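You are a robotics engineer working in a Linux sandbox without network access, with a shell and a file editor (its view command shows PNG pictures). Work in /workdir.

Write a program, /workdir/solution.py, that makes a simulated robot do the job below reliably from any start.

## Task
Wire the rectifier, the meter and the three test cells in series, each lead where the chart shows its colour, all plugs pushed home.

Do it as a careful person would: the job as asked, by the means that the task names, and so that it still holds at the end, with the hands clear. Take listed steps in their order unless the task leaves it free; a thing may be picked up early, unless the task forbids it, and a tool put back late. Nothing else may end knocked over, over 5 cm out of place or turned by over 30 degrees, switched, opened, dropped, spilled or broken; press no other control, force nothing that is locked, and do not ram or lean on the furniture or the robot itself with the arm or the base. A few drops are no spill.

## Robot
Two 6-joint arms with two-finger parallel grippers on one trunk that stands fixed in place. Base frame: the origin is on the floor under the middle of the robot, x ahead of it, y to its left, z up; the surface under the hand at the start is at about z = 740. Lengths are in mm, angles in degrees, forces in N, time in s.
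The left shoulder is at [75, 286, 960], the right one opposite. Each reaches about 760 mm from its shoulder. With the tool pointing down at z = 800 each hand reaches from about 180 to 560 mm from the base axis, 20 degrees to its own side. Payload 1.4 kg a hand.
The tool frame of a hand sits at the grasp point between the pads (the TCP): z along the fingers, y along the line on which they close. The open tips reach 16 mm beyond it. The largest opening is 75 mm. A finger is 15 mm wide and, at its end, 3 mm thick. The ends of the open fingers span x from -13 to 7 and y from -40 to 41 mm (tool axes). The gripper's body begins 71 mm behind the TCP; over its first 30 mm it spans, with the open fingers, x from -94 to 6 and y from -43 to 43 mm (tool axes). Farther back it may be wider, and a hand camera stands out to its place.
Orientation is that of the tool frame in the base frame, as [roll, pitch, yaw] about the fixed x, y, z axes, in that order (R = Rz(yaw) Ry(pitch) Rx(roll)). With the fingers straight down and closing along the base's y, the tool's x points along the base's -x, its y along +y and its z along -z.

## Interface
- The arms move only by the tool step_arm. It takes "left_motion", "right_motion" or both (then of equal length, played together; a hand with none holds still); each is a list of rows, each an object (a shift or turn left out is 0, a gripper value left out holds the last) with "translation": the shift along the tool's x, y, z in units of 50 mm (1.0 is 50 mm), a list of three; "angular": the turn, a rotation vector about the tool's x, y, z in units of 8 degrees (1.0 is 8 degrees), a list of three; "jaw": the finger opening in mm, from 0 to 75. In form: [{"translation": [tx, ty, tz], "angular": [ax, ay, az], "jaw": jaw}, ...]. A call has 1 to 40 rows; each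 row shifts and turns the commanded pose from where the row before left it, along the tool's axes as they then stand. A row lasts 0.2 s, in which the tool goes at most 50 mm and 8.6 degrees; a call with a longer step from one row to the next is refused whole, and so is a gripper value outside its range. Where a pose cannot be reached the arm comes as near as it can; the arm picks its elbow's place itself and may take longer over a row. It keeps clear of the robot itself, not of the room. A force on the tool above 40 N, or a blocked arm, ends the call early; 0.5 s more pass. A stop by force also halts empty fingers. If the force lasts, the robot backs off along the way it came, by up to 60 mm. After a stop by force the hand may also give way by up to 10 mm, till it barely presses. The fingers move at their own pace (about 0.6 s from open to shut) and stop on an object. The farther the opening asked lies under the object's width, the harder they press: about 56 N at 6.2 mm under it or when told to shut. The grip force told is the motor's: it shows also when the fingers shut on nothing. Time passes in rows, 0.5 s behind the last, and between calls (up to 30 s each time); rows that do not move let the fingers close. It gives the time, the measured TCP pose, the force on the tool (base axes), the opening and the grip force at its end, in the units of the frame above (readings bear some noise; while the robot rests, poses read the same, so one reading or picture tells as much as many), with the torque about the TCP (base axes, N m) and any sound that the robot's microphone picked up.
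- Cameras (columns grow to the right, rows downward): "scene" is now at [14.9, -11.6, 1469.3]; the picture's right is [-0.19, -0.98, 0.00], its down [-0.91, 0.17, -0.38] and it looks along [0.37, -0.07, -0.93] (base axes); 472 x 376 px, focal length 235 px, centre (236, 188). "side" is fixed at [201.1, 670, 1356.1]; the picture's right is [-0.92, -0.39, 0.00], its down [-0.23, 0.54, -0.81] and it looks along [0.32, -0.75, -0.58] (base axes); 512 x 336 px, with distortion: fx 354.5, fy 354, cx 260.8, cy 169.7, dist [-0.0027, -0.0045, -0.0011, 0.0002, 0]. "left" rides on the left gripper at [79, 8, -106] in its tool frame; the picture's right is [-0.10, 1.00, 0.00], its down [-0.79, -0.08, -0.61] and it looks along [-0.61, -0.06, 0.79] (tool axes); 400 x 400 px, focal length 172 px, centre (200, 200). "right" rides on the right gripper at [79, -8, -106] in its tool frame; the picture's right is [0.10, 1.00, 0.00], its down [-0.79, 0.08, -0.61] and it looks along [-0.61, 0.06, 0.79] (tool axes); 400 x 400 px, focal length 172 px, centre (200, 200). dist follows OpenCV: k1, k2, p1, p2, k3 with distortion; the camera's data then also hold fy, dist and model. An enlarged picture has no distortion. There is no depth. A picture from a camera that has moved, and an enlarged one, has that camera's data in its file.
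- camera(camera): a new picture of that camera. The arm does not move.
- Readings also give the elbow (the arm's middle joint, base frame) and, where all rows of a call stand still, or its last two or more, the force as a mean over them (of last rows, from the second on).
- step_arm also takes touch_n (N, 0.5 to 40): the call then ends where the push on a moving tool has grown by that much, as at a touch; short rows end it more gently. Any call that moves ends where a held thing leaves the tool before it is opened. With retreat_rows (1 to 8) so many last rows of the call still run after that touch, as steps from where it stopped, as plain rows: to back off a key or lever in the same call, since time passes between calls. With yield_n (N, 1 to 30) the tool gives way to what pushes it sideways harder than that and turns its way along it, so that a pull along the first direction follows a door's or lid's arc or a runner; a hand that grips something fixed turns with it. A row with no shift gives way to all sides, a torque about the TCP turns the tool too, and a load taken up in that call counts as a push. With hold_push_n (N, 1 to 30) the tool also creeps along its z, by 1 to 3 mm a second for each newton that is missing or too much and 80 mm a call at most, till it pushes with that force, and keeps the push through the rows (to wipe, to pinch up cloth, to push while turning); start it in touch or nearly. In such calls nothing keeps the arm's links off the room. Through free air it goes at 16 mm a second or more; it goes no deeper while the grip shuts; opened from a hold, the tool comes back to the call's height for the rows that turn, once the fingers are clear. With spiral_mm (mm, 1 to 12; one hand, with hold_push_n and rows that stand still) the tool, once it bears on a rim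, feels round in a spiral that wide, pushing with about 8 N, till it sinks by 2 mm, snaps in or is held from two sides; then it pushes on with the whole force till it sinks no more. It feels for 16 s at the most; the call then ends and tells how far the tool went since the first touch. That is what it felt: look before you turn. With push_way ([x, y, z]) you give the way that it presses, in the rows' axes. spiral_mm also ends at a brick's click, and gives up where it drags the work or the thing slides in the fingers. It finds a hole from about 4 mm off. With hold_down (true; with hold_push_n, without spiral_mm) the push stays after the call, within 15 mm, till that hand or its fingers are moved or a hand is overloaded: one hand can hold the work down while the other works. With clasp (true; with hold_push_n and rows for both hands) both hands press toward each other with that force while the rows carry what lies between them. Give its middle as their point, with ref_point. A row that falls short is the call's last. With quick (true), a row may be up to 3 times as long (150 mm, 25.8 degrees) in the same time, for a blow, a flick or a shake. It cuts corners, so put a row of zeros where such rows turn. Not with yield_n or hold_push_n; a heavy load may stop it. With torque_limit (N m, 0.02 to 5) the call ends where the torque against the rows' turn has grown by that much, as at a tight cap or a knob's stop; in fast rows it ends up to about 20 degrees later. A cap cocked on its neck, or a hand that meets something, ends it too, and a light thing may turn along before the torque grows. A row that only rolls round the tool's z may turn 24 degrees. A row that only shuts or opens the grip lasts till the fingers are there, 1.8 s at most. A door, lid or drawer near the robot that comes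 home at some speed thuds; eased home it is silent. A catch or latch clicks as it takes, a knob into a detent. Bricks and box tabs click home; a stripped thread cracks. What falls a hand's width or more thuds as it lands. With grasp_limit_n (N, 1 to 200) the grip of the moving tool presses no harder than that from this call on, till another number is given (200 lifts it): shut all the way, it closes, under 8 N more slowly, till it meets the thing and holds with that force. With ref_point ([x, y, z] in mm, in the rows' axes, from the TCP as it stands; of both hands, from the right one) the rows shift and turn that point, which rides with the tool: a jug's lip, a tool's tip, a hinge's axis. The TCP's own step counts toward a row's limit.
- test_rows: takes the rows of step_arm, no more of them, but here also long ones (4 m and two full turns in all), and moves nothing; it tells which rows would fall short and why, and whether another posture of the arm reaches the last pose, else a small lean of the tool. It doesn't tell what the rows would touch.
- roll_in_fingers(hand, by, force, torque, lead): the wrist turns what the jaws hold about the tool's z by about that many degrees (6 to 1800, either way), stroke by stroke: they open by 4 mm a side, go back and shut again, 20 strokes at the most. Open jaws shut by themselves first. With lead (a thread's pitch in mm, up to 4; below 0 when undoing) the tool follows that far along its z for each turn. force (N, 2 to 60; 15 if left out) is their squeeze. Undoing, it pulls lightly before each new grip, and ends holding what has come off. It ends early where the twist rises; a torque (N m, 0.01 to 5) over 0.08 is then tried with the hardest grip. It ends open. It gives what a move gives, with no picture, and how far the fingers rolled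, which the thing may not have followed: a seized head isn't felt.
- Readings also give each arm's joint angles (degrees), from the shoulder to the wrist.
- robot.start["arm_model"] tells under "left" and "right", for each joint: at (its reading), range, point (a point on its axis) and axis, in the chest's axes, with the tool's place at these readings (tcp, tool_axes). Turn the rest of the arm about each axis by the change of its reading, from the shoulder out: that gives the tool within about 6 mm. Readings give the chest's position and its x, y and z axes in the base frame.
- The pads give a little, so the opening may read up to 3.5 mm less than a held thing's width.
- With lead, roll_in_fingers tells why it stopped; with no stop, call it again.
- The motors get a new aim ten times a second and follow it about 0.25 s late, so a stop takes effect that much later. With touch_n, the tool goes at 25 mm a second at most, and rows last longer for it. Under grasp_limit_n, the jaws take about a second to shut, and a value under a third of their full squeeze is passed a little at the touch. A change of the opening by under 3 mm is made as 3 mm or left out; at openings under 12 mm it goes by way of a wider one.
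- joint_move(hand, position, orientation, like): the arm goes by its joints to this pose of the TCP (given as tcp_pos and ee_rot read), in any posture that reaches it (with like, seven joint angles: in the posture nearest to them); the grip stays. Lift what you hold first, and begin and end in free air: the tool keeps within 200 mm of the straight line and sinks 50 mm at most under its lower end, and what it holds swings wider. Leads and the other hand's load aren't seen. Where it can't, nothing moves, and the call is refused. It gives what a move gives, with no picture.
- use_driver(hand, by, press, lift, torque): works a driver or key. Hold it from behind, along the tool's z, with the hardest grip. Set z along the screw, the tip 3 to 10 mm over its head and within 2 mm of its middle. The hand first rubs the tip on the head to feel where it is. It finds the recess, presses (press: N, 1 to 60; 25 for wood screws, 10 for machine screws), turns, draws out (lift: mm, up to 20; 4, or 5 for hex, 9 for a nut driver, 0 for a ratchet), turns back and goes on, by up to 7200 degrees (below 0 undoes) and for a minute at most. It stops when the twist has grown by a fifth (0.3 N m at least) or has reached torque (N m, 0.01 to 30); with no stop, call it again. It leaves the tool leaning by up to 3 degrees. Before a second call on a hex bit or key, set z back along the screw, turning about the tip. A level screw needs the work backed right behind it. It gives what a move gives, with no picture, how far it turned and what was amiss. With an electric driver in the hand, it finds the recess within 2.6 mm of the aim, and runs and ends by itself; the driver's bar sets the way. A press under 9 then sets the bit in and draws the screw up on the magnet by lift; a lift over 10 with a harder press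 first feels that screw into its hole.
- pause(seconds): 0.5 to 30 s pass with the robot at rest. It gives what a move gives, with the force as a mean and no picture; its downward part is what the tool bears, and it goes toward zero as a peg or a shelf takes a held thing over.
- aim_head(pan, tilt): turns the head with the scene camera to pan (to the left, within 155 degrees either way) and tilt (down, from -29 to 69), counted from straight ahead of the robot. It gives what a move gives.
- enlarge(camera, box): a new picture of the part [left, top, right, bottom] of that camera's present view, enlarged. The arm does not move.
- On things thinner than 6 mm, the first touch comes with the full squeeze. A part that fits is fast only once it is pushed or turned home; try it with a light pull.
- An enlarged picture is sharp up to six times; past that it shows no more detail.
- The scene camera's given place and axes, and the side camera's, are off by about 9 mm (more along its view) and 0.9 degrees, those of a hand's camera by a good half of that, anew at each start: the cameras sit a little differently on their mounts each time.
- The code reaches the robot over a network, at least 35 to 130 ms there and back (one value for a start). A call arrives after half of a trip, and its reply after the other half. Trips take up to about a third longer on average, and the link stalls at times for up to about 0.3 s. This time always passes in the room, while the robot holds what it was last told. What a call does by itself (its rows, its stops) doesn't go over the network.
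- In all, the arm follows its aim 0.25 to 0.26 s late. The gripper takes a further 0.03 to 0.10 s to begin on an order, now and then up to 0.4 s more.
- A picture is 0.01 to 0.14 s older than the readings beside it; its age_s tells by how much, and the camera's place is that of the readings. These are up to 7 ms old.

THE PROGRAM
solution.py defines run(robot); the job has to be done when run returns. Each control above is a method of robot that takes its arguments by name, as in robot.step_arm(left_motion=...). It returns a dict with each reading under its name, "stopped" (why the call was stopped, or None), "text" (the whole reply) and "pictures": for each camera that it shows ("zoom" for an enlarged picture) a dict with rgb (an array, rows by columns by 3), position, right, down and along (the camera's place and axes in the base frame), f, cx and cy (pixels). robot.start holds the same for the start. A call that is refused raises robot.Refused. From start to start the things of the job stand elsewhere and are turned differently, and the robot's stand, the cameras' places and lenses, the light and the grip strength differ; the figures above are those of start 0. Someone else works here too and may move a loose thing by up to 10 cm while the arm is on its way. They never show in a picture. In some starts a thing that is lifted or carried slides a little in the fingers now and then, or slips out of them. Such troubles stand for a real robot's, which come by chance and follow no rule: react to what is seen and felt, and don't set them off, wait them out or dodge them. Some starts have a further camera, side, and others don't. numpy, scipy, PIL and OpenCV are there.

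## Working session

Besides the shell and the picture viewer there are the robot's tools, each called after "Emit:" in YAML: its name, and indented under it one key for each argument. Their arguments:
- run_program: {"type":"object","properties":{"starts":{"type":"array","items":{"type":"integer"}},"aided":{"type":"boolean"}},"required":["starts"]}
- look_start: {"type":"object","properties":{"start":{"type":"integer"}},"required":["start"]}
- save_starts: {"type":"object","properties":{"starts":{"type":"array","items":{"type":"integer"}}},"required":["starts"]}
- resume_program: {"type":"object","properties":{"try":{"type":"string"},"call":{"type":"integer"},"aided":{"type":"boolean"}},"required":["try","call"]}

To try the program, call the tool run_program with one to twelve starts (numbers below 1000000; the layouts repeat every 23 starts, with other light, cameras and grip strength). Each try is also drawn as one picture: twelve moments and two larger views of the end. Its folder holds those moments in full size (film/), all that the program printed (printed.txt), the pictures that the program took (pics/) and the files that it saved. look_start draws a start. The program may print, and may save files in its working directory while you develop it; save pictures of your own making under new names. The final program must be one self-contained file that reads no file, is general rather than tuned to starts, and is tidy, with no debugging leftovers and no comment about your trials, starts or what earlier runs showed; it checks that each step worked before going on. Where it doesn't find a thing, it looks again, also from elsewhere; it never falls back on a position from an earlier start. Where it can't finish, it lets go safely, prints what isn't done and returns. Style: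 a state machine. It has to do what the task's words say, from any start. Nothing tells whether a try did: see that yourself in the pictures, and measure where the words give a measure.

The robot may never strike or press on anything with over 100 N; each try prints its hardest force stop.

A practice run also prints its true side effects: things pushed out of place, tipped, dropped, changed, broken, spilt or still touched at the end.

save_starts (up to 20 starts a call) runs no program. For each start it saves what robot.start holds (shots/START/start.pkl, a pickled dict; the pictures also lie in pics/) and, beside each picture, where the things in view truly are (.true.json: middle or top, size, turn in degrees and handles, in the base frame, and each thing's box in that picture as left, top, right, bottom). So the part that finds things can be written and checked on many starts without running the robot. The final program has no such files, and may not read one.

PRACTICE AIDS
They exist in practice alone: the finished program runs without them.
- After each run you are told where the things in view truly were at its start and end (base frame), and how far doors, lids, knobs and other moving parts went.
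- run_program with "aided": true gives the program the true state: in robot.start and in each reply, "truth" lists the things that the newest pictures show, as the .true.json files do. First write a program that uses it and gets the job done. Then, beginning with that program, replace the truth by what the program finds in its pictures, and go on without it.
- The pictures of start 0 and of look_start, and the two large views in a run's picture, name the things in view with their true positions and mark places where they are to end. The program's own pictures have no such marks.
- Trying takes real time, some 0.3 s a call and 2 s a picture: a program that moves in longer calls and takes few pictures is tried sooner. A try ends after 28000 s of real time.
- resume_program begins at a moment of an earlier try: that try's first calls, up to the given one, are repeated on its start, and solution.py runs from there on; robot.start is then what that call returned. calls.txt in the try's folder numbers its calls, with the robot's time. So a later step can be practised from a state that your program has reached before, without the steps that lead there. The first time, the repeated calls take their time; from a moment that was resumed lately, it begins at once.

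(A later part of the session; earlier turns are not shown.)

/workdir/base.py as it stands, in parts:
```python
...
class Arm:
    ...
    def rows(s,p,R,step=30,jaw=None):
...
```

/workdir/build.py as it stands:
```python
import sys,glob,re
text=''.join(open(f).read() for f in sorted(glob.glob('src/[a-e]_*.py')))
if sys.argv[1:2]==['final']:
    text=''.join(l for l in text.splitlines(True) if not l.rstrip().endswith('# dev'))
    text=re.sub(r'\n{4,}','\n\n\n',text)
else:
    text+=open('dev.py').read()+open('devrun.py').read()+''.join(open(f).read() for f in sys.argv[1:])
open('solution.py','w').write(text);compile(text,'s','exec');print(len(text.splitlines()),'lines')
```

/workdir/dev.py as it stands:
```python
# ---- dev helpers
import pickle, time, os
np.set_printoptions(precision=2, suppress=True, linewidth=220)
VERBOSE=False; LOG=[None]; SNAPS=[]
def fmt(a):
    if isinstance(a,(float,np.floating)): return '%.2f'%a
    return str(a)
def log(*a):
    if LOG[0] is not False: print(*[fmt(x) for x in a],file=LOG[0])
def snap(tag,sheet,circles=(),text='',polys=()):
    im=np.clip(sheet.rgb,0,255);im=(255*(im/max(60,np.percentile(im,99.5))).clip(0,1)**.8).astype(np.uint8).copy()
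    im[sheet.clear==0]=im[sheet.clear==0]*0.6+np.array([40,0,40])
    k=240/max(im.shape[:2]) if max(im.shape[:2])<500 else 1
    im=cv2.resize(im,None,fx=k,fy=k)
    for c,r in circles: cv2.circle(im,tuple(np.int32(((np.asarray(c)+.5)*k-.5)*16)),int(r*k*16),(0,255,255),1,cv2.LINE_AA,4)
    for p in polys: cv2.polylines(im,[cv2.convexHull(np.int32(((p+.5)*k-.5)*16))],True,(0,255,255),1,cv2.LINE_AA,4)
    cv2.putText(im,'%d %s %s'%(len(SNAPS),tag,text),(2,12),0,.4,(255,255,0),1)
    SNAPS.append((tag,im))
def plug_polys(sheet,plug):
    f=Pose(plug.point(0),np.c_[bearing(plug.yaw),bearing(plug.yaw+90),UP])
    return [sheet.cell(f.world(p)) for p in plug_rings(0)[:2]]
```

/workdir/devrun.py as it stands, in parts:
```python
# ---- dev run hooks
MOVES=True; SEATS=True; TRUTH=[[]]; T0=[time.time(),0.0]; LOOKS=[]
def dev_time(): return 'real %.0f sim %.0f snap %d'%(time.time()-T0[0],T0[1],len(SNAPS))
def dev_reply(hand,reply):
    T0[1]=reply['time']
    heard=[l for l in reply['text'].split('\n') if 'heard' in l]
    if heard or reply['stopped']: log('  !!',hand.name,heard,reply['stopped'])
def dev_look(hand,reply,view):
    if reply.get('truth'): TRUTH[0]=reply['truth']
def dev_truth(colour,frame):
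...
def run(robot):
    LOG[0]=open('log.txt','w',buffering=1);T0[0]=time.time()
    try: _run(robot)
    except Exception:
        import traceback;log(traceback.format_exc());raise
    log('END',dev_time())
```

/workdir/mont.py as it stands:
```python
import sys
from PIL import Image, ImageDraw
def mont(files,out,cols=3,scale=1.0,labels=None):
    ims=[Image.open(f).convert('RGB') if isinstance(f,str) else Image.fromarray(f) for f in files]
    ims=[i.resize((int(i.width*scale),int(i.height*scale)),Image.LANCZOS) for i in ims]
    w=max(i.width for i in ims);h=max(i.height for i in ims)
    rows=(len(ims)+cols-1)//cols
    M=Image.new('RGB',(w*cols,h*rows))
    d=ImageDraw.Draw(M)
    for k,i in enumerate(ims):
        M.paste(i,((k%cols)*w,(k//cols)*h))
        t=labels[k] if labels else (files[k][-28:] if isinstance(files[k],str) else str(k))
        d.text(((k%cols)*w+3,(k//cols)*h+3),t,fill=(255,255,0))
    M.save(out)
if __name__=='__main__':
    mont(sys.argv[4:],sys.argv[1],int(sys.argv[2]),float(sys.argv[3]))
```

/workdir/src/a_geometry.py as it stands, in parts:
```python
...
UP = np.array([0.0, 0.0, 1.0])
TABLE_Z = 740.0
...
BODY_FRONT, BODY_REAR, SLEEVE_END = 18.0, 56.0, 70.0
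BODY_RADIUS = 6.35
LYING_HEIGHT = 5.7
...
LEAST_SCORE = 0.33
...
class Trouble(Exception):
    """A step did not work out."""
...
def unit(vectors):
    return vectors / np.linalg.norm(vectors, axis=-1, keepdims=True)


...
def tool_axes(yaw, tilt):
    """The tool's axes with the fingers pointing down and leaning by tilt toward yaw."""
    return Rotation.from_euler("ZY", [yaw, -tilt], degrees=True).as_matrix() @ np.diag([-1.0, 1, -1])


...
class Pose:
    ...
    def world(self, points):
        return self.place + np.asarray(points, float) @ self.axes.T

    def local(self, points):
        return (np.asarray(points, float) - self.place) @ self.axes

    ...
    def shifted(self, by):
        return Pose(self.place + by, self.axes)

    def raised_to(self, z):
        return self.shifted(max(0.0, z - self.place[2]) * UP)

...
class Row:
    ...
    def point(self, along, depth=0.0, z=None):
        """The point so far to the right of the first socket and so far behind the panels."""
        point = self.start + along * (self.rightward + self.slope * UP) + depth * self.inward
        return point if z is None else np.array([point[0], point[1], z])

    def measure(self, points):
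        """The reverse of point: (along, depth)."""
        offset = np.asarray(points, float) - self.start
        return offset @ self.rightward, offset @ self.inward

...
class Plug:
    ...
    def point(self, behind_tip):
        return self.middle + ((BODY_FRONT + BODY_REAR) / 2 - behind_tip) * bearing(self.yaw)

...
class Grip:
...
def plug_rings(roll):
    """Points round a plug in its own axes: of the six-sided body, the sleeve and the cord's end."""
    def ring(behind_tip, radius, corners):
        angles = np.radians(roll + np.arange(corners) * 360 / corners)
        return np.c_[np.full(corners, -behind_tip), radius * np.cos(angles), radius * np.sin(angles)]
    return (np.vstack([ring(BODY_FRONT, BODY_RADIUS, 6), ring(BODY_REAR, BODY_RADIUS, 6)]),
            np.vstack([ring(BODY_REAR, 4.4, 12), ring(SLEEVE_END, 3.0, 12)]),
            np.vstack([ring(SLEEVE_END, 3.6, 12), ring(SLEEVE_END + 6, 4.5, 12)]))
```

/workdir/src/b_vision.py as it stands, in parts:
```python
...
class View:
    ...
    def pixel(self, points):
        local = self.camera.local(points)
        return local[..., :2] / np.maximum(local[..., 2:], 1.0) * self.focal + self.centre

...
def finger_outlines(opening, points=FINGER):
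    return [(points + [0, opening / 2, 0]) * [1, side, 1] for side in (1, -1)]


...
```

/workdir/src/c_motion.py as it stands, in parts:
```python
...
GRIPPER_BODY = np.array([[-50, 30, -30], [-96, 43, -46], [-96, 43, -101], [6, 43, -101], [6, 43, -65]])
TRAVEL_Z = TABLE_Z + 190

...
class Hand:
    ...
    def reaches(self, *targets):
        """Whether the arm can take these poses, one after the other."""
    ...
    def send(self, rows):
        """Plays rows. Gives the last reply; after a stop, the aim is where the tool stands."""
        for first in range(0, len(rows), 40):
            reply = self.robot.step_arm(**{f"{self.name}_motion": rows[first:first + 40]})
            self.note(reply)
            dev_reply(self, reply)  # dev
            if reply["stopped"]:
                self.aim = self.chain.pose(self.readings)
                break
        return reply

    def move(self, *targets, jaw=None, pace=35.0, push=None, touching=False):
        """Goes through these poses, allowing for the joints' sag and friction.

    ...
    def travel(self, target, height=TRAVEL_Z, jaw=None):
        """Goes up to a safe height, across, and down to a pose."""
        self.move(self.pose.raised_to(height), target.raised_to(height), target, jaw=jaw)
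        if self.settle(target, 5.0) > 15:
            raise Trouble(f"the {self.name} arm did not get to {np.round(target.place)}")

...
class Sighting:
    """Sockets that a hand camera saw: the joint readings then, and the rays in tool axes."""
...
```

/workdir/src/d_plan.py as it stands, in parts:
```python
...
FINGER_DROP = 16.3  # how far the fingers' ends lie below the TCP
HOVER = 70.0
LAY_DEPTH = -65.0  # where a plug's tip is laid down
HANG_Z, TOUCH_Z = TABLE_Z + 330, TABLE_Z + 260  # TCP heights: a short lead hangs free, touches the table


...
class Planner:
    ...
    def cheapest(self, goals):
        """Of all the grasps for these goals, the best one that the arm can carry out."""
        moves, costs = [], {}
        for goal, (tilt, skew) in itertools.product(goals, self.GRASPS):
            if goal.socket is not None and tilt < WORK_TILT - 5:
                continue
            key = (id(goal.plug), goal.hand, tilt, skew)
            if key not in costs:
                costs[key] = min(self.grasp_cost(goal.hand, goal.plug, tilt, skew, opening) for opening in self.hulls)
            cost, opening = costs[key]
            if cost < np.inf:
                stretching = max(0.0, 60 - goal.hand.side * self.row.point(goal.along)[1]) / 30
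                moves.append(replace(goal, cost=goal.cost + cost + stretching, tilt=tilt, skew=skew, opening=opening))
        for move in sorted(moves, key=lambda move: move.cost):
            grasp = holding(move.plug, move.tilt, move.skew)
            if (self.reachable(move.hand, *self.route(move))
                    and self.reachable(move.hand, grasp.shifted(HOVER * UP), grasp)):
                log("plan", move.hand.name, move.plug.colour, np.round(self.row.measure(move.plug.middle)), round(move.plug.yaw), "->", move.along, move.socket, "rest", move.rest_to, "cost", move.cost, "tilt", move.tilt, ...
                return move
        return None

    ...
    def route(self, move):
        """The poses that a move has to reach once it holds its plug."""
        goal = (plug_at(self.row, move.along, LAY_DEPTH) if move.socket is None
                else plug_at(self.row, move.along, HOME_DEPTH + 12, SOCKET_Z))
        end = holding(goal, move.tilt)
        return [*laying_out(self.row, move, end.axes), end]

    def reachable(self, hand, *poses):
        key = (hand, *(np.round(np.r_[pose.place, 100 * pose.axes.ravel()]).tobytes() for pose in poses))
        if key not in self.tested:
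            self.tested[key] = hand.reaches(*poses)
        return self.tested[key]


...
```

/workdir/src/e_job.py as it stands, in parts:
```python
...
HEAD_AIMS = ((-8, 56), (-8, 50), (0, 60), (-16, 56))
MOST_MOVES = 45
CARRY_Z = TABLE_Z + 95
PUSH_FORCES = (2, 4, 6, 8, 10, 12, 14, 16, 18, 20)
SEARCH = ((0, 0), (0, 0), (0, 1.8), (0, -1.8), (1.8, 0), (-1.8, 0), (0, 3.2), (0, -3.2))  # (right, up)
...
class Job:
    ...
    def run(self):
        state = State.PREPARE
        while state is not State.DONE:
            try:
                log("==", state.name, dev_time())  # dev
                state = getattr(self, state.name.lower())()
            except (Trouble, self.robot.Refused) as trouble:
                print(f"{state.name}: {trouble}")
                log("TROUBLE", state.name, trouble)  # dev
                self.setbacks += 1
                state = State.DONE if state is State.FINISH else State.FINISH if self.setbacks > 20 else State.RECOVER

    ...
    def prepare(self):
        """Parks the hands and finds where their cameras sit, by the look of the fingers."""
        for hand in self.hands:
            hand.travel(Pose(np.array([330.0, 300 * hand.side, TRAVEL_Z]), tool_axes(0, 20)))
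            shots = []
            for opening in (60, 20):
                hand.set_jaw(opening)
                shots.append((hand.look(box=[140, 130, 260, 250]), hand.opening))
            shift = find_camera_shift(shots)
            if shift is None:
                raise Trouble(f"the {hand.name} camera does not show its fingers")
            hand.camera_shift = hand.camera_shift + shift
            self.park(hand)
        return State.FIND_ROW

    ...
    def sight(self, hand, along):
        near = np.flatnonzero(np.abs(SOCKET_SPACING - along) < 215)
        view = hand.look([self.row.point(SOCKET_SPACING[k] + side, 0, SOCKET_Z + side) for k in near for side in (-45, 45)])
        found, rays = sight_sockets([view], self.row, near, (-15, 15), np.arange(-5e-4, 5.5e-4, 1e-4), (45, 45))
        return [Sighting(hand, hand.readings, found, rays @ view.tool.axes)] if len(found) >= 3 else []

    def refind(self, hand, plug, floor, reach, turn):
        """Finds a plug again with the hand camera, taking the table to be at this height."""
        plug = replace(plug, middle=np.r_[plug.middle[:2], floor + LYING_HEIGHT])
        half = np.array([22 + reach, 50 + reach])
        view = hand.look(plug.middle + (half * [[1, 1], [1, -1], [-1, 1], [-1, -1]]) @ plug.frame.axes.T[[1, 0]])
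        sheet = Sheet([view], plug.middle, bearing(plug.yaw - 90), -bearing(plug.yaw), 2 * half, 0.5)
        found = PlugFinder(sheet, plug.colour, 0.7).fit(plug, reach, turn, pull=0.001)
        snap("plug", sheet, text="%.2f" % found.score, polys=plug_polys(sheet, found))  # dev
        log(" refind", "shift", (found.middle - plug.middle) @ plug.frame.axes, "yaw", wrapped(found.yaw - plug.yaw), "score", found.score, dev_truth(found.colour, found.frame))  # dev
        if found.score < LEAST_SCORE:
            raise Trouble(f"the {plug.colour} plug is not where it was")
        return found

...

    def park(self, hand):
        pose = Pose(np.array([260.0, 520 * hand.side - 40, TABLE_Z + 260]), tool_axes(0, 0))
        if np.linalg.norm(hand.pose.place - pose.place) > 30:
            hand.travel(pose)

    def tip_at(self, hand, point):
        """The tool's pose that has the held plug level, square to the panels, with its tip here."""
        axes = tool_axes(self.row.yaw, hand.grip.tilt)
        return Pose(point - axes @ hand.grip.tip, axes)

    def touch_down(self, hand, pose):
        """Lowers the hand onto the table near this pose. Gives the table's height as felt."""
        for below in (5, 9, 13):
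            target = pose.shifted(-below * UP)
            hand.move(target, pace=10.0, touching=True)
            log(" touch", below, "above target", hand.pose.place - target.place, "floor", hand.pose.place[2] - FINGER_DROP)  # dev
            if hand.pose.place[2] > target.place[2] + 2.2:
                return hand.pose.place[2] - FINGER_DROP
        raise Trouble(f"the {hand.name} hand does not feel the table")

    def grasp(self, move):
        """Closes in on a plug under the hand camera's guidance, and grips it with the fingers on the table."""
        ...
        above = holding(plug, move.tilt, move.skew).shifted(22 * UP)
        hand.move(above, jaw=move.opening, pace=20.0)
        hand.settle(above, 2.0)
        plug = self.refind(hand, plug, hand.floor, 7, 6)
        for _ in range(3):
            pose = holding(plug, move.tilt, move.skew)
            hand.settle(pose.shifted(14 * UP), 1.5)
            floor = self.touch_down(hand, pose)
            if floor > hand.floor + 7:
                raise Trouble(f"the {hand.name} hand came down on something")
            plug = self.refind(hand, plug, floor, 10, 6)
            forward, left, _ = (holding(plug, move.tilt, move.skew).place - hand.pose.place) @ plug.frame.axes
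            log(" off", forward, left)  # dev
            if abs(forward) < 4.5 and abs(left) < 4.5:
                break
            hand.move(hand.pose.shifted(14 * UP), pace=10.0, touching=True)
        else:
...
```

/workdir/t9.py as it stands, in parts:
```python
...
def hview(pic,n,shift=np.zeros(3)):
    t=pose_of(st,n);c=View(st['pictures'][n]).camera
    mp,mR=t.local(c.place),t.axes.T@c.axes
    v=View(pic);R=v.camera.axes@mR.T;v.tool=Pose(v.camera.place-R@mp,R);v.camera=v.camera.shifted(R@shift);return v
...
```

View /workdir/runs/015_start9/film.png

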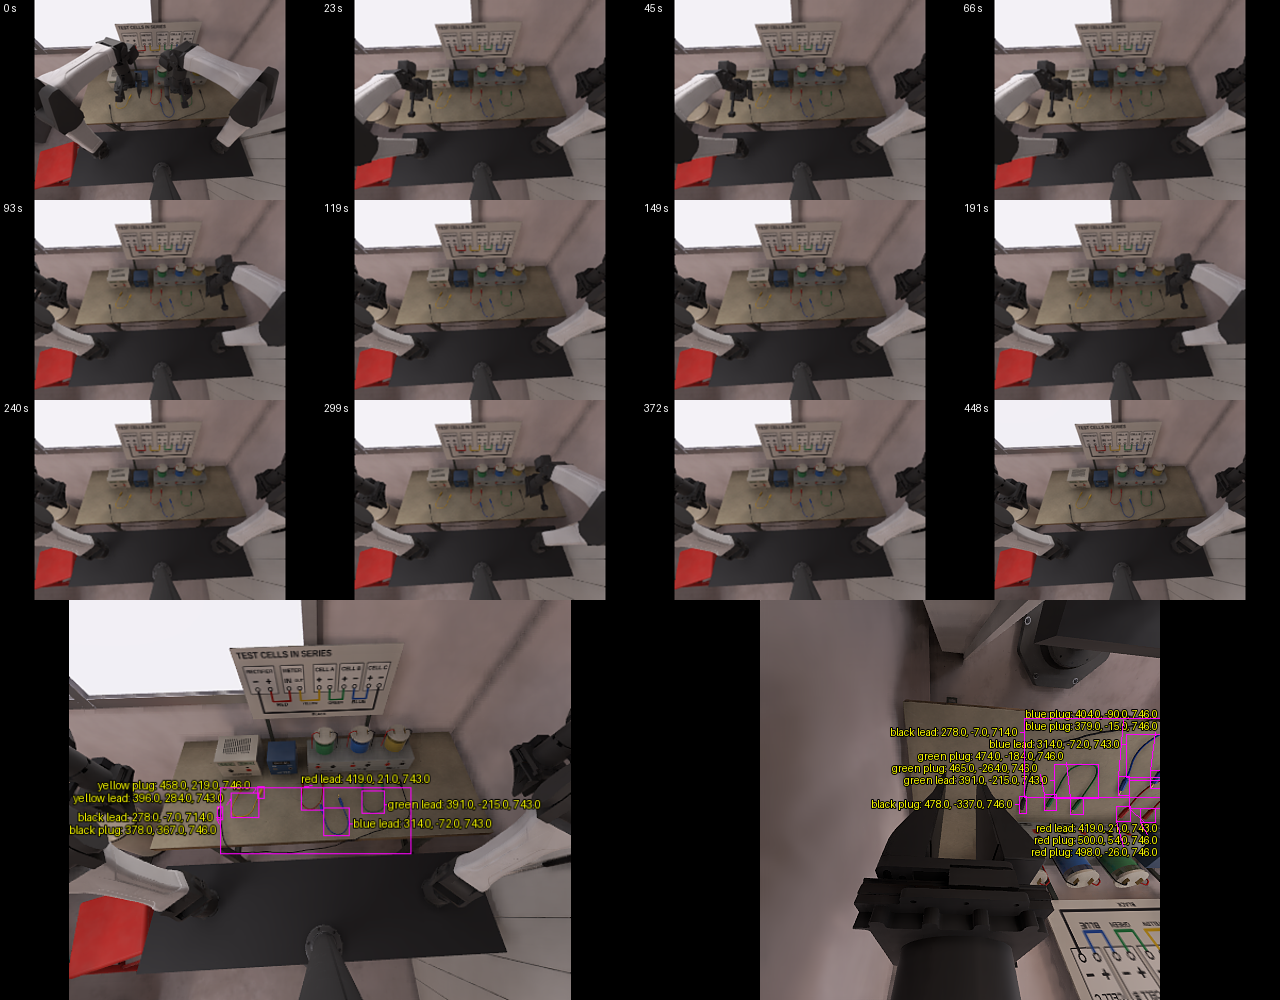

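```bash
cd /workdir && head -24 runs/015_start9/log.txt | cut -c1-220; echo; grep -v '^  move' runs/015_start0/log.txt | head -70 | cut -c1-260
```

```text
== PREPARE real 0 sim 0 snap 0
  move left [330. 300. 930.] err [ 0.1 -0.  -1.5] [ 0.33 -0.2  -0.19] sag [0. 0. 0. 0. 0. 0.] w 75.00
camera [-4.1 -5.7 14.7] 0.46
  move left [ 260.  480. 1000.] err [-1.3 -3.3  0.8] [-0.8   0.9   0.59] sag [-0.43 -0.63  0.    0.5  -0.71  0.  ] w 20.00
  move right [ 330. -300.  930.] err [-0.8  0.   0.3] [-0.13 -0.1   0.19] sag [0. 0. 0. 0. 0. 0.] w 75.00
camera [-5.1 -1.7 -1. ] 0.65
  !! right [] stopped in row 11 (right hand): the arm was blocked (forearm on something outside); the commanded pose is now the measured one
  move right [ 260. -560. 1000.] err [ 9.5 14.  -4.5] [-0.79  2.9   0.28] sag [ 0.    0.    0.   -0.54 -0.46  0.  ] w 20.00
TROUBLE PREPARE the right arm stopped: stopped in row 11 (right hand): the arm was blocked (forearm on something outside); the commanded pose is now the measured one
== RECOVER real 13 sim 17 snap 0
== PREPARE real 14 sim 19 snap 0
  move left [330. 300. 930.] err [2.2 0.2 0.5] [ 0.4   0.3  -0.28] sag [ 0.11  0.54 -0.82  0.5   0.76 -0.43] w 25.90
camera [ 0.6  0.  -0.6] 0.48
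  move left [ 260.  480. 1000.] err [-3.2 -5.7 -0. ] [-0.9 -0.1  0.2] sag [-0.33 -0.01 -0.35  1.1  -0.02 -0.43] w 20.00
  move left [ 260.  480. 1000.] err [ 0.7  5.1 -1.3] [ 0.4  0.1 -0.2] sag [-0.63  1.07 -1.43  0.26  0.94 -0.95] w 20.00
  move left [ 260.  480. 1000.] err [-0.5 -0.8  0.7] [-0.2 -0.6  0.2] sag [-0.1   0.61 -1.19  0.8   0.68 -0.22] w 20.00
  move right [ 330. -300.  930.] err [-0.2  1.8  1.9] [ 1.09  0.01 -0.56] sag [ 0.    0.    0.   -0.54 -0.46  0.  ] w 25.90
camera [-0.1  0.   0.1] 0.63
  !! right [] stopped in row 11 (right hand): the arm was blocked (forearm on something outside); the commanded pose is now the measured one
  move right [ 260. -560. 1000.] err [ 7.9 14.7 -9.4] [-1.19  0.81  0.99] sag [ 0.59  0.48  0.56 -1.33  1.06 -0.38] w 20.00
TROUBLE PREPARE the right arm stopped: stopped in row 11 (right hand): the arm was blocked (forearm on something outside); the commanded pose is now the measured one
== RECOVER real 28 sim 38 snap 0
== PREPARE real 30 sim 41 snap 0
  move left [330. 300. 930.] err [ 2.9  1.7 -2.3] [0.1 0.1 0. ] sag [-0.25  0.22 -0.22  0.1   0.49 -0.57] w 25.90

== PREPARE real 0 sim 0 snap 0
camera [ 5.3 -1.5 -5.8] 0.67
camera [ 0.1  0.8 15.3] 0.54
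== FIND_ROW real 14 sim 20 snap 0
row [0 1 2 3 4 5 6 7 8 9] [510.7  287.42 769.64   0.51   0.  ] [0.14 0.11 0.24 0.21 0.09 0.12 0.09 0.03 0.08 0.02]
== CALIBRATE real 18 sim 20 snap 1
calibrate [491.56 285.8  780.  ] -0.11 [-1.17 -0.37 -1.21  2.74 -1.21 -2.08] [0. 0. 0. 0. 0. 0.] [0.94 1.1  0.63]
calibrate [489.58 285.88 780.  ] 0.17 [-0.66 -0.51  0.16  0.93 -0.35 -1.61] [0. 0. 0. 0. 0. 0.] [2.48 1.72 0.69 1.5  1.42 0.83 1.34 0.71 1.94]
calibrate [488.68 278.83 780.  ] -0.71 [ 0.31 -0.55  0.24  0.91 -0.35 -1.56] [-1.27 -0.17  0.1   3.21  0.32 -1.29] [2.48 1.78 0.66 1.49 1.43 0.8  1.36 0.7  1.89 1.38 0.82 1.04]
calibrate [490.19 277.49 780.  ] -1.12 [ 0.42 -0.45  0.06  0.97 -0.38 -1.72] [-0.92 -0.55  0.88  2.57  0.88 -0.57] [2.43 1.65 0.59 1.68 1.42 0.92 1.3  0.56 2.04 1.05 0.66 2.13 0.96 1.3  1.31 1.57 0.78 2.61]
row [0 1 2 3 4 5 6 7 8 9] [510.34 287.38 770.28   0.55  -0.  ] [0.13 0.17 0.15 0.11 0.1  0.12 0.19 0.09 0.07 0.06]
== READ_CHART real 85 sim 89 snap 20
chart 0.86 [1.   1.   1.   1.   1.   0.91 0.85 1.   1.   1.  ] 0.11 [4 0 0 1 1 2 2 3 3 4]
== SURVEY real 87 sim 89 snap 20
bench seated {} ('red', [217, -92], -15, 0.6) ('red', [295, -107], -14, 0.59) ('yellow', [64, -86], -9, 0.72) ('yellow', [143, -98], -9, 0.69) ('green', [515, -189], 24, 0.61) ('green', [588, -157], 21, 0.6) ('blue', [421, -77], -4, 0.66) ('blue', [341, -73], 
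== PLAN real 94 sim 89 snap 21
plan right blue [341. -73.] -3 -> 735.00 None rest 1 cost 2.07 tilt 38.00 skew 0 jaw 30.00
== PICK real 99 sim 89 snap 21
 refind shift [ 2.02 -1.43  0.  ] yaw 0.00 score 0.63 | true-est [4.2 7.5 0.3] dyaw -1 tilt 90 estpitch 0
 refind shift [ 2.26 -0.54  0.  ] yaw 0.00 score 0.67 | true-est [2.  8.1 0.3] dyaw -1 tilt 90 estpitch 0
 touch 5 above target [0.63 0.55 6.38] floor 741.38
 refind shift [-4.06  1.04  0.  ] yaw 3.00 score 0.43 | true-est [ 6.   6.4 -1.1] dyaw -4 tilt 90 estpitch 0
 off -4.69 -0.08
 touch 5 above target [2.38 0.86 5.4 ] floor 741.77
 refind shift [ 0.36 -1.03  0.  ] yaw 0.00 score 0.46 | true-est [ 5.6  7.4 -1.5] dyaw -4 tilt 90 estpitch 0
 off -2.08 -2.09
 grip Grip(colour='blue', tip=array([-25.58,  -0.  ,  35.14]), tilt=np.float64(38.640074895148935), roll=0.0) 9.80
== CARRY real 119 sim 117 snap 25
== LAY_DOWN real 144 sim 130 snap 25
== SURVEY real 153 sim 137 snap 25
bench seated {} ('red', [217, -91], -15, 0.59) ('red', [295, -108], -15, 0.59) ('yellow', [64, -86], -8, 0.72) ('yellow', [143, -98], -9, 0.7) ('green', [515, -189], 22, 0.61) ('green', [588, -158], 21, 0.61) ('blue', [731, -103], -3, 0.68) ('blue', [807, -101
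== PLAN real 164 sim 141 snap 26
  test right [ 282.69 -237.13  756.3 ] right hand would fall short: row 2 (row 2: the arm would meet the robot's body; short by 74.0 mm and 0.0 degrees; no clear posture reaches the last pose from here; it does with the tool turned by [3.0
plan right green [ 588. -158.] 21 -> 485.00 6 rest -1 cost 0.00 tilt 38.00 skew 0 jaw 30.00
== PICK real 168 sim 141 snap 26
 refind shift [-5.35 -3.06  0.  ] yaw -1.50 score 0.42 | true-est [16.2  7.9 -0.6] dyaw 4 tilt 90 estpitch 0
 refind shift [-5.2   0.59  0.  ] yaw 0.00 score 0.36 | true-est [21.3  9.1 -0.6] dyaw 4 tilt 90 estpitch 0
 touch 5 above target [-0.95  0.06  2.93] floor 738.82
 refind shift [-5.66 -0.96  0.  ] yaw 0.00 score 0.14 | true-est [26.3 11.9  1.5] dyaw 4 tilt 90 estpitch 0
TROUBLE PICK the green plug is not where it was
== RECOVER real 180 sim 160 snap 29
== SURVEY real 184 sim 166 snap 29
bench seated {} ('red', [217, -91], -10, 0.59) ('red', [295, -107], -14, 0.58) ('yellow', [64, -86], -9, 0.72) ('yellow', [143, -98], -9, 0.69) ('green', [515, -189], 22, 0.6) ('green', [588, -157], 21, 0.6) ('blue', [731, -103], -3, 0.69) ('blue', [807, -101]
== PLAN real 191 sim 166 snap 30
plan right green [ 515. -189.] 22 -> 405.00 5 rest 1 cost 0.68 tilt 38.00 skew 12 jaw 30.00
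== PICK real 194 sim 166 snap 30
 refind shift [-5.71 -2.69  0.  ] yaw -1.50 score 0.35 | true-est [14.4  6.9 -0.6] dyaw 3 tilt 90 estpitch 0
 refind shift [-2.78 -0.97  0.  ] yaw 0.00 score 0.31 | true-est [16.6  8.8 -0.6] dyaw 3 tilt 90 estpitch 0
TROUBLE PICK the green plug is not where it was
== RECOVER real 201 sim 181 snap 32
TROUBLE RECOVER the right arm did not get to [ 260. -560. 1000.]
== RECOVER real 209 sim 193 snap 32
TROUBLE RECOVER the right arm did not get to [ 260. -560. 1000.]
== RECOVER real 215 sim 202 snap 32
TROUBLE RECOVER the right arm did not get to [ 260. -560. 1000.]
== RECOVER real 221 sim 210 snap 32
TROUBLE RECOVER the right arm did not get to [ 260. -560. 1000.]
== RECOVER real 225 sim 218 snap 32
TROUBLE RECOVER the right arm did not get to [ 260. -560. 1000.]
== RECOVER real 230 sim 225 snap 32
TROUBLE RECOVER the right arm did not get to [ 260. -560. 1000.]
== RECOVER real 235 sim 233 snap 32
TROUBLE RECOVER the right arm did not get to [ 260. -560. 1000.]
== RECOVER real 241 sim 242 snap 32
TROUBLE RECOVER the right arm did not get to [ 260. -560. 1000.]
== RECOVER real 246 sim 250 snap 32
TROUBLE RECOVER the right arm did not get to [ 260. -560. 1000.]
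== RECOVER real 251 sim 258 snap 32
TROUBLE RECOVER the right arm did not get to [ 260. -560. 1000.]
== RECOVER real 256 sim 266 snap 32
```

```bash
cd /workdir; grep -n -A14 'green plug is not where' runs/015_start0/log.txt | sed -n 16,36p | cut -c1-200; grep -v '^  move' runs/015_start3/log.txt | head -24 | cut -c1-240; python3 mont.py v/a.png 6 1 runs/015_start0/s0{21,22,23,24,26,27,28,30,31}_plug.jpg runs/015_start3/s02[1-3]_plug.jpg; python3 mont.py v/b.png 6 1 runs/015_start0/s0{01,02,03,04,05,06,07,08,09,10,11,12,13,14,15,16,17,18}_sockets.jpg
```

```text
--
116:TROUBLE PICK the green plug is not where it was
117-== RECOVER real 201 sim 181 snap 32
118-  move right [ 260. -560. 1000.] err [33.21  5.77  9.39] [ 0.2   1.06 -0.04] sag [-1.27  3.    3.   -4.    0.57  3.09] w 29.80
119-  move right [ 260. -560. 1000.] err [24.94 -3.46 34.35] [-3.84  3.23  2.82] sag [-2.   -1.94  3.   -4.    1.73 -1.06] w 29.80
120-  move right [ 260. -560. 1000.] err [25.15 -2.76 39.02] [-4.31  4.05  2.94] sag [-2.   -3.    3.   -4.    1.33 -1.04] w 29.80
121-  move right [ 260. -560. 1000.] err [25.15 -2.76 39.02] [-4.31  4.05  2.94] sag [-2.   -3.    3.   -4.    1.2  -1.04] w 29.80
122-  move right [ 260. -560. 1000.] err [25.25 -2.25 40.6 ] [-4.52  4.53  2.59] sag [-2.   -3.    3.   -4.    1.07 -0.9 ] w 29.80
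123-  move right [ 260. -560. 1000.] err [24.56 -2.81 39.03] [-4.38  4.36  3.11] sag [-2.   -2.97  3.   -4.    1.12 -1.08] w 29.80
124-TROUBLE RECOVER the right arm did not get to [ 260. -560. 1000.]
125-== RECOVER real 209 sim 193 snap 32
126-  move right [ 260. -560. 1000.] err [27.53 -2.84 39.43] [-4.23  4.23  2.73] sag [-2.   -2.97  3.   -4.    1.12 -0.63] w 29.80
127-  move right [ 260. -560. 1000.] err [26.14 -2.88 40.63] [-4.51  4.44  2.8 ] sag [-2.   -3.    3.   -4.    1.12 -1.07] w 29.80
128-  move right [ 260. -560. 1000.] err [26.14 -2.98 40.63] [-4.51  4.44  2.8 ] sag [-2.   -3.    3.   -4.    1.12 -1.1 ] w 29.80
129-  move right [ 260. -560. 1000.] err [26.14 -2.98 40.63] [-4.51  4.44  2.8 ] sag [-2.   -3.    3.   -4.    1.12 -1.1 ] w 29.80
130-  move right [ 260. -560. 1000.] err [26.04 -2.98 40.63] [-4.51  4.44  2.8 ] sag [-2.   -3.    3.   -4.    1.12 -1.1 ] w 29.80
== PREPARE real 0 sim 0 snap 0
camera [ 4.  -0.8 -7.1] 0.71
camera [-4.8 -1.5  6.5] 0.59
== FIND_ROW real 12 sim 15 snap 0
row [0 1 2 3 4 5 6 7 8 9] [552.5  238.76 777.56   0.21  -0.  ] [0.06 0.02 0.19 0.03 0.12 0.06 0.15 0.21 0.05 0.1 ]
== CALIBRATE real 16 sim 15 snap 1
calibrate [557.58 230.26 780.  ] -0.14 [-1.38  0.15 -3.02  0.94 -3.07 -2.3 ] [0. 0. 0. 0. 0. 0.] [1.24 0.75 0.99]
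calibrate [557.38 232.21 780.  ] 0.03 [-0.79 -0.03 -0.57 -2.72 -1.62 -2.09] [0. 0. 0. 0. 0. 0.] [2.21 0.6  2.86 1.38 2.8  0.57 1.7  1.6  2.42]
calibrate [559.04 231.68 780.  ] -0.32 [-0.79  0.08 -0.74 -2.69 -1.65 -2.3 ] [-1.83 -0.95 -0.44 -1.09 -2.03  1.02] [2.19 0.43 2.89 1.59 2.69 0.62 1.31 1.77 2.61 1.62 1.65 1.07]
calibrate [563.37 230.12 780.  ] -1.21 [-0.77  0.37 -1.18 -2.66 -1.74 -2.82] [-1.47 -1.14  0.75 -2.5  -1.32  1.83] [1.91 0.57 2.97 1.61 2.32 0.84 0.5  2.25 3.1  1.84 2.18 1.35 1.89 2.36 1.34 0.54 0.9  1.34]
row [0 1 2 3 4 5 6 7 8 9] [552.78 238.79 777.38   0.2   -0.  ] [0.07 0.07 0.13 0.07 0.16 0.13 0.09 0.13 0.02 0.06]
== READ_CHART real 82 sim 82 snap 20
chart 0.85 [1.   1.   1.   1.   1.   0.87 0.96 1.   1.   1.  ] 0.09 [4 0 0 1 1 2 2 3 3 4]
== SURVEY real 83 sim 82 snap 20
bench seated {} ('red', [202, -100], -14, 0.65) ('red', [123, -82], -14, 0.65) ('yellow', [89, -78], 0, 0.71) ('yellow', [169, -75], 2, 0.69) ('green', [587, -146], 10, 0.62) ('green', [510, -164], 14, 0.61) ('blue', [455, -98], -9, 0.68) (
== PLAN real 90 sim 82 snap 21
plan right yellow [169. -75.] 2 -> 345.00 4 rest -1 cost 0.91 tilt 42.00 skew 0 jaw 30.00
== PICK real 93 sim 82 snap 21
 refind shift [10.34 -0.01  0.  ] yaw 0.00 score 0.74 | true-est [-31.2   2.5   0.3] dyaw 0 tilt 90 estpitch 0
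 refind shift [9.17 1.79 0.  ] yaw 0.00 score 0.85 | true-est [-40.3   0.5   0.3] dyaw 0 tilt 90 estpitch 0
 touch 5 above target [-0.8  -1.86 12.43] floor 747.43
TROUBLE PICK the right hand came down on something
== RECOVER real 105 sim 101 snap 23
== SURVEY real 111 sim 109 snap 23
```

View /workdir/v/a.png

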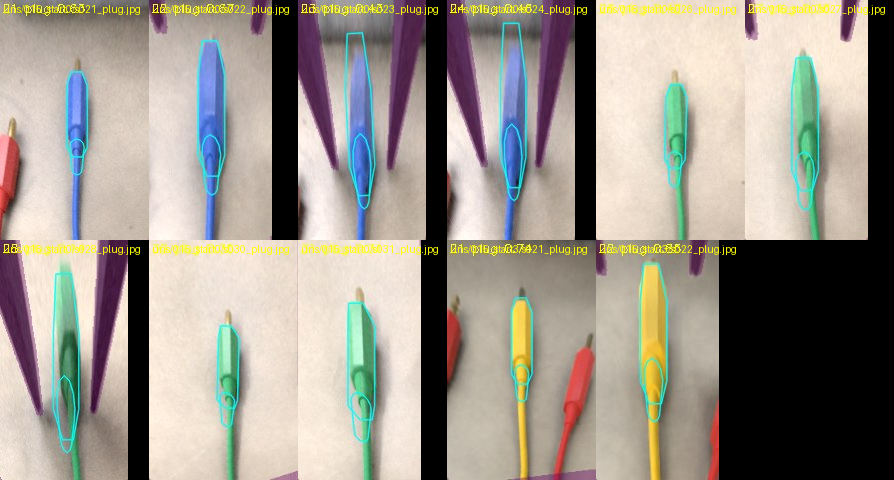

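```bash
cd /workdir && sed -n 96,117p runs/015_start0/log.txt | cut -c1-230; grep -n 'test' runs/015_start0/log.txt | head -3; sed -n 150,162p runs/015_start0/calls.txt | cut -c1-330; ls runs/015_start0 | tail -12;  ls runs/015_start0/pics | wc -l
```

```text
  move right [ 303.51 -316.22  752.19] err [-0.95  0.06  2.93] [-0.14  0.76  0.23] sag [ 0.06  0.25 -0.12 -0.47 -0.06  0.09] w 29.70
 touch 5 above target [-0.95  0.06  2.93] floor 738.82
 refind shift [-5.66 -0.96  0.  ] yaw 0.00 score 0.14 | true-est [26.3 11.9  1.5] dyaw 4 tilt 90 estpitch 0
TROUBLE PICK the green plug is not where it was
== RECOVER real 180 sim 160 snap 29
  move right [ 260. -560. 1000.] err [ 0.06 -0.91 -0.21] [-0.4   0.66 -0.04] sag [ 0.06  0.25 -0.12 -0.47 -0.06  0.09] w 29.80
== SURVEY real 184 sim 166 snap 29
bench seated {} ('red', [217, -91], -10, 0.59) ('red', [295, -107], -14, 0.58) ('yellow', [64, -86], -9, 0.72) ('yellow', [143, -98], -9, 0.69) ('green', [515, -189], 22, 0.6) ('green', [588, -157], 21, 0.6) ('blue', [731, -103], 
== PLAN real 191 sim 166 snap 30
plan right green [ 515. -189.] 22 -> 405.00 5 rest 1 cost 0.68 tilt 38.00 skew 12 jaw 30.00
== PICK real 194 sim 166 snap 30
  move right [ 283.71 -238.52  826.3 ] err [-1.81 -1.31  0.17] [-0.01 -0.82 -0.27] sag [ 0.43  1.17 -1.05  0.74  0.43  0.43] w 49.80
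 refind shift [-5.71 -2.69  0.  ] yaw -1.50 score 0.35 | true-est [14.4  6.9 -0.6] dyaw 3 tilt 90 estpitch 0
  move right [ 279.33 -242.99  779.19] err [ 3.52  1.89 18.86] [ 0.56 -0.52  0.6 ] sag [ 0.43  1.32 -0.63 -0.64 -0.13  0.43] w 29.80
  move right [ 279.33 -242.99  779.19] err [ 2.4   1.42 18.47] [ 0.53 -0.62  0.45] sag [ 0.08  3.    2.56 -4.   -0.01  0.93] w 29.80
  move right [ 279.33 -242.99  779.19] err [ 2.4   1.42 18.47] [ 0.53 -0.62  0.45] sag [-0.19  3.    3.   -4.    0.11  1.35] w 29.80
  move right [ 279.33 -242.99  779.19] err [ 2.4   1.42 18.47] [ 0.53 -0.62  0.45] sag [-0.47  3.    3.   -4.    0.22  1.78] w 29.80
  move right [ 279.33 -242.99  779.19] err [ 2.3   1.42 18.47] [ 0.53 -0.62  0.45] sag [-0.75  3.    3.   -4.    0.33  2.21] w 29.80
  move right [ 279.33 -242.99  779.19] err [ 2.3   1.33 18.38] [ 0.53 -0.62  0.45] sag [-1.03  3.    3.   -4.    0.44  2.64] w 29.80
 refind shift [-2.78 -0.97  0.  ] yaw 0.00 score 0.31 | true-est [16.6  8.8 -0.6] dyaw 3 tilt 90 estpitch 0
TROUBLE PICK the green plug is not where it was
== RECOVER real 201 sim 181 snap 32
83:  test right [ 282.69 -237.13  756.3 ] right hand would fall short: row 2 (row 2: the arm would meet the robot's body; short by 74.0 mm and 0.0 degrees; no clear posture reaches the last pose from here; it does with the tool turned by [3.0
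150 181.1 s enlarge
151 182.1 s step_arm
152 183.1 s step_arm
153 187.1 s step_arm
154 188.5 s step_arm
155 189.6 s step_arm
156 190.5 s step_arm
157 191.6 s step_arm
158 192.6 s step_arm
159 193.6 s step_arm
160 194.6 s step_arm
161 196.4 s step_arm
162 197.4 s step_arm
s021_plug.jpg
s022_plug.jpg
s023_plug.jpg
s024_plug.jpg
s025_bench.jpg
s026_plug.jpg
s027_plug.jpg
s028_plug.jpg
s029_bench.jpg
s030_plug.jpg
s031_plug.jpg
solution.py
104
```

```bash
cd /workdir && ls runs/015_start0/pics | head -12; cat > t12.py <<'EOF'
exec(open('t9.py').read().split("if __name__")[0])
import json
from PIL import Image
def load(p):
    d=json.load(open(p[:-4]+'.json'));d['rgb']=np.array(Image.open(p).convert('RGB'));return d
ims=[]
for run,n,k,sh in(('015_start0','right',2,[0.1,0.8,15.3]),('015_start9','left',0,[-4.1,-5.7,14.7])):
    fs=sorted(glob.glob(f'runs/{run}/pics/*zoom*.png'))
    for f,w in zip(fs[k:k+2],(60,20)):
        v=hview(load(f),n,np.array(sh));im=(255*(v.rgb/255)**.6).astype(np.uint8)
        for o in finger_outlines(w): cv2.polylines(im,[np.int32(v.pixel(v.tool.world(o))*16)],False,(255,0,0),1,cv2.LINE_AA,4)
        ims.append(im)
mont(ims,'v/a.png',4,.9)
EOF
python3 t12.py
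```

```text
000_left.json
000_left.png
000_right.json
000_right.png
000_scene.json
000_scene.png
000_side.json
000_side.png
003_zoom.json
003_zoom.png
006_zoom.json
006_zoom.png
```

View /workdir/v/a.png

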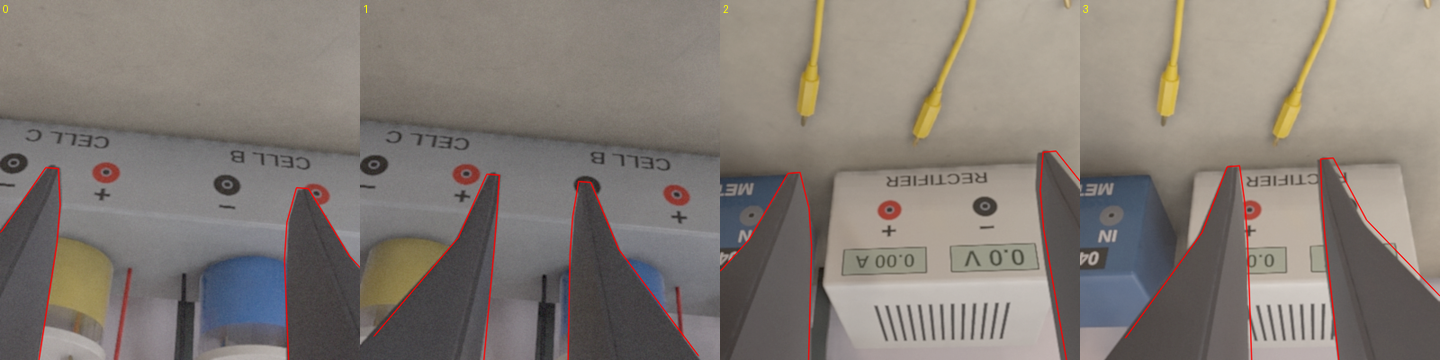

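```bash
cd /workdir && cat > ed.py <<'EOF'
import glob
def sub(old,new,count=1):
    hits=[f for f in glob.glob('src/*.py')+['devrun.py','dev.py'] if old in open(f).read()]
    assert len(hits)==1,(hits,old)
    t=open(hits[0]).read();assert count is None or t.count(old)==count,(t.count(old),old)
    open(hits[0],'w').write(t.replace(old,new))
def between(a,b,new):
    hits=[f for f in glob.glob('src/*.py') if a in open(f).read()]
    assert len(hits)==1,(hits,a)
    t=open(hits[0]).read();i=t.index(a);j=t.index(b,i+len(a)) if b else len(t)
    open(hits[0],'w').write(t[:i]+new+t[j:])
EOF
python3 - <<'EOF'
from ed import *
sub("BODY_RADIUS = 6.35","BODY_RADIUS = 5.5")
sub("ring(BODY_REAR, 4.4, 12), ring(SLEEVE_END, 3.0, 12)","ring(BODY_REAR, 3.8, 12), ring(SLEEVE_END, 2.6, 12)")
sub("TRAVEL_Z = TABLE_Z + 190","TRAVEL_Z = TABLE_Z + 135")
sub('''        """Plays rows. Gives the last reply; after a stop, the aim is where the tool stands."""''','''        """Plays rows and gives the last reply. If they are cut short, the aim is where the tool stands."""''')
sub('''            if reply["stopped"]:
                self.aim = self.chain.pose(self.readings)
                break
''','''            if reply["stopped"]:
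                self.aim = self.chain.pose(self.readings)
                break
            if "short" in reply["text"]:
                self.aim = self.chain.pose(self.readings + self.sag)
                raise Trouble(f"the {self.name} arm falls short of its way")
''')
sub("Pose(np.array([330.0, 300 * hand.side, TRAVEL_Z]), tool_axes(0, 20))","Pose(np.array([300.0, 300 * hand.side, TABLE_Z + 190]), tool_axes(0, 0))")
between("    def park(self, hand):","    def tip_at",'''    def park(self, hand):
        """Takes a hand out of the head camera's way; the right one keeps off the wall by the bench."""
        y = 460.0 * hand.side if hand.side > 0 or self.row is None else self.row.point(PARK_ALONG)[1]
        pose = Pose(np.array([260.0, y, TABLE_Z + 260]), tool_axes(0, 0))
        if np.linalg.norm(hand.pose.place - pose.place) > 30:
            hand.travel(pose)

''')
sub("MOST_MOVES = 45\n","MOST_MOVES = 45\nPARK_ALONG = 790.0\n")
sub("HOVER = 70.0\n","HOVER = 70.0\nWALL_ALONG = 835.0  # as far right as hand and wrist may go: a wall stands by the bench\nWRIST = np.array([0.0, 0.0, -200.0])\n")
sub('''        if key not in self.tested:
            self.tested[key] = hand.reaches(*poses)
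''','''        if key not in self.tested:
            farthest = self.row.measure([pose.world([np.zeros(3), WRIST]) for pose in poses])[0].max()
            self.tested[key] = farthest < WALL_ALONG and hand.reaches(*poses)
''')
sub('''            if (self.reachable(move.hand, *self.route(move))
                    and self.reachable(move.hand, grasp.shifted(HOVER * UP), grasp)):
''','''            around = [grasp.shifted(sway * unit(grasp.place - move.hand.chain.points[0]) - 6 * UP) for sway in (-9, 9)]
            if (self.reachable(move.hand, *self.route(move))
                    and self.reachable(move.hand, grasp.raised_to(TRAVEL_Z + 10), grasp.shifted(35 * UP), *around)):
''')
sub('''                stretching = max(0.0, 60 - goal.hand.side * self.row.point(goal.along)[1]) / 30
''','''                stretching = sum(max(0.0, 40 - goal.hand.side * place[1]) / 30
                                 for place in (goal.plug.middle, self.row.point(goal.along)))
''')
sub("if floor > hand.floor + 7:","if floor > hand.floor + 12:")
sub('''    if heard or reply['stopped']: log('  !!',hand.name,heard,reply['stopped'])''','''    if heard or reply['stopped']: log('  !!',hand.name,heard,reply['stopped'])
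    if 'short' in reply['text'] or not LOOKS: log('TEXT',reply['text'][:700].replace('\\n',' / '),list(reply['pictures']));LOOKS.append(0)''')
sub('''    log('END',dev_time())''','''    finally: pickle.dump((DUMP,robot.start['arm_model'],robot.start.get('truth')),open('dump.pkl','wb'))
    log('END',dev_time())''')
sub("LOOKS=[]","LOOKS=[]; DUMP=[]")
sub('''        return [Sighting(hand, hand.readings''','''        DUMP.append(("sight", hand.name, hand.readings, hand.mount.place + hand.camera_shift, found, rays @ view.tool.axes))  # dev
        return [Sighting(hand, hand.readings''')
sub('''        if found.score < LEAST_SCORE:
''','''        DUMP.append(("plug", hand.name, hand.readings, hand.mount.place + hand.camera_shift, found.colour, view.tool.local(found.middle), found.middle, TRUTH[0]))  # dev
        if found.score < LEAST_SCORE:
''')
sub('''            if hand.pose.place[2] > target.place[2] + 2.2:
''','''            if hand.pose.place[2] > target.place[2] + 2.2:
                DUMP.append(("floor", hand.name, hand.readings))  # dev
''')
sub("self.setbacks > 20","self.setbacks > MOST_SETBACKS")
sub("MOST_MOVES = 45\n","MOST_MOVES, MOST_SETBACKS = 45, 8\n")
sub('''                print(f"{state.name}: {trouble}")\n''','')
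EOF
python3 build.py
```

```text
1437 lines
```

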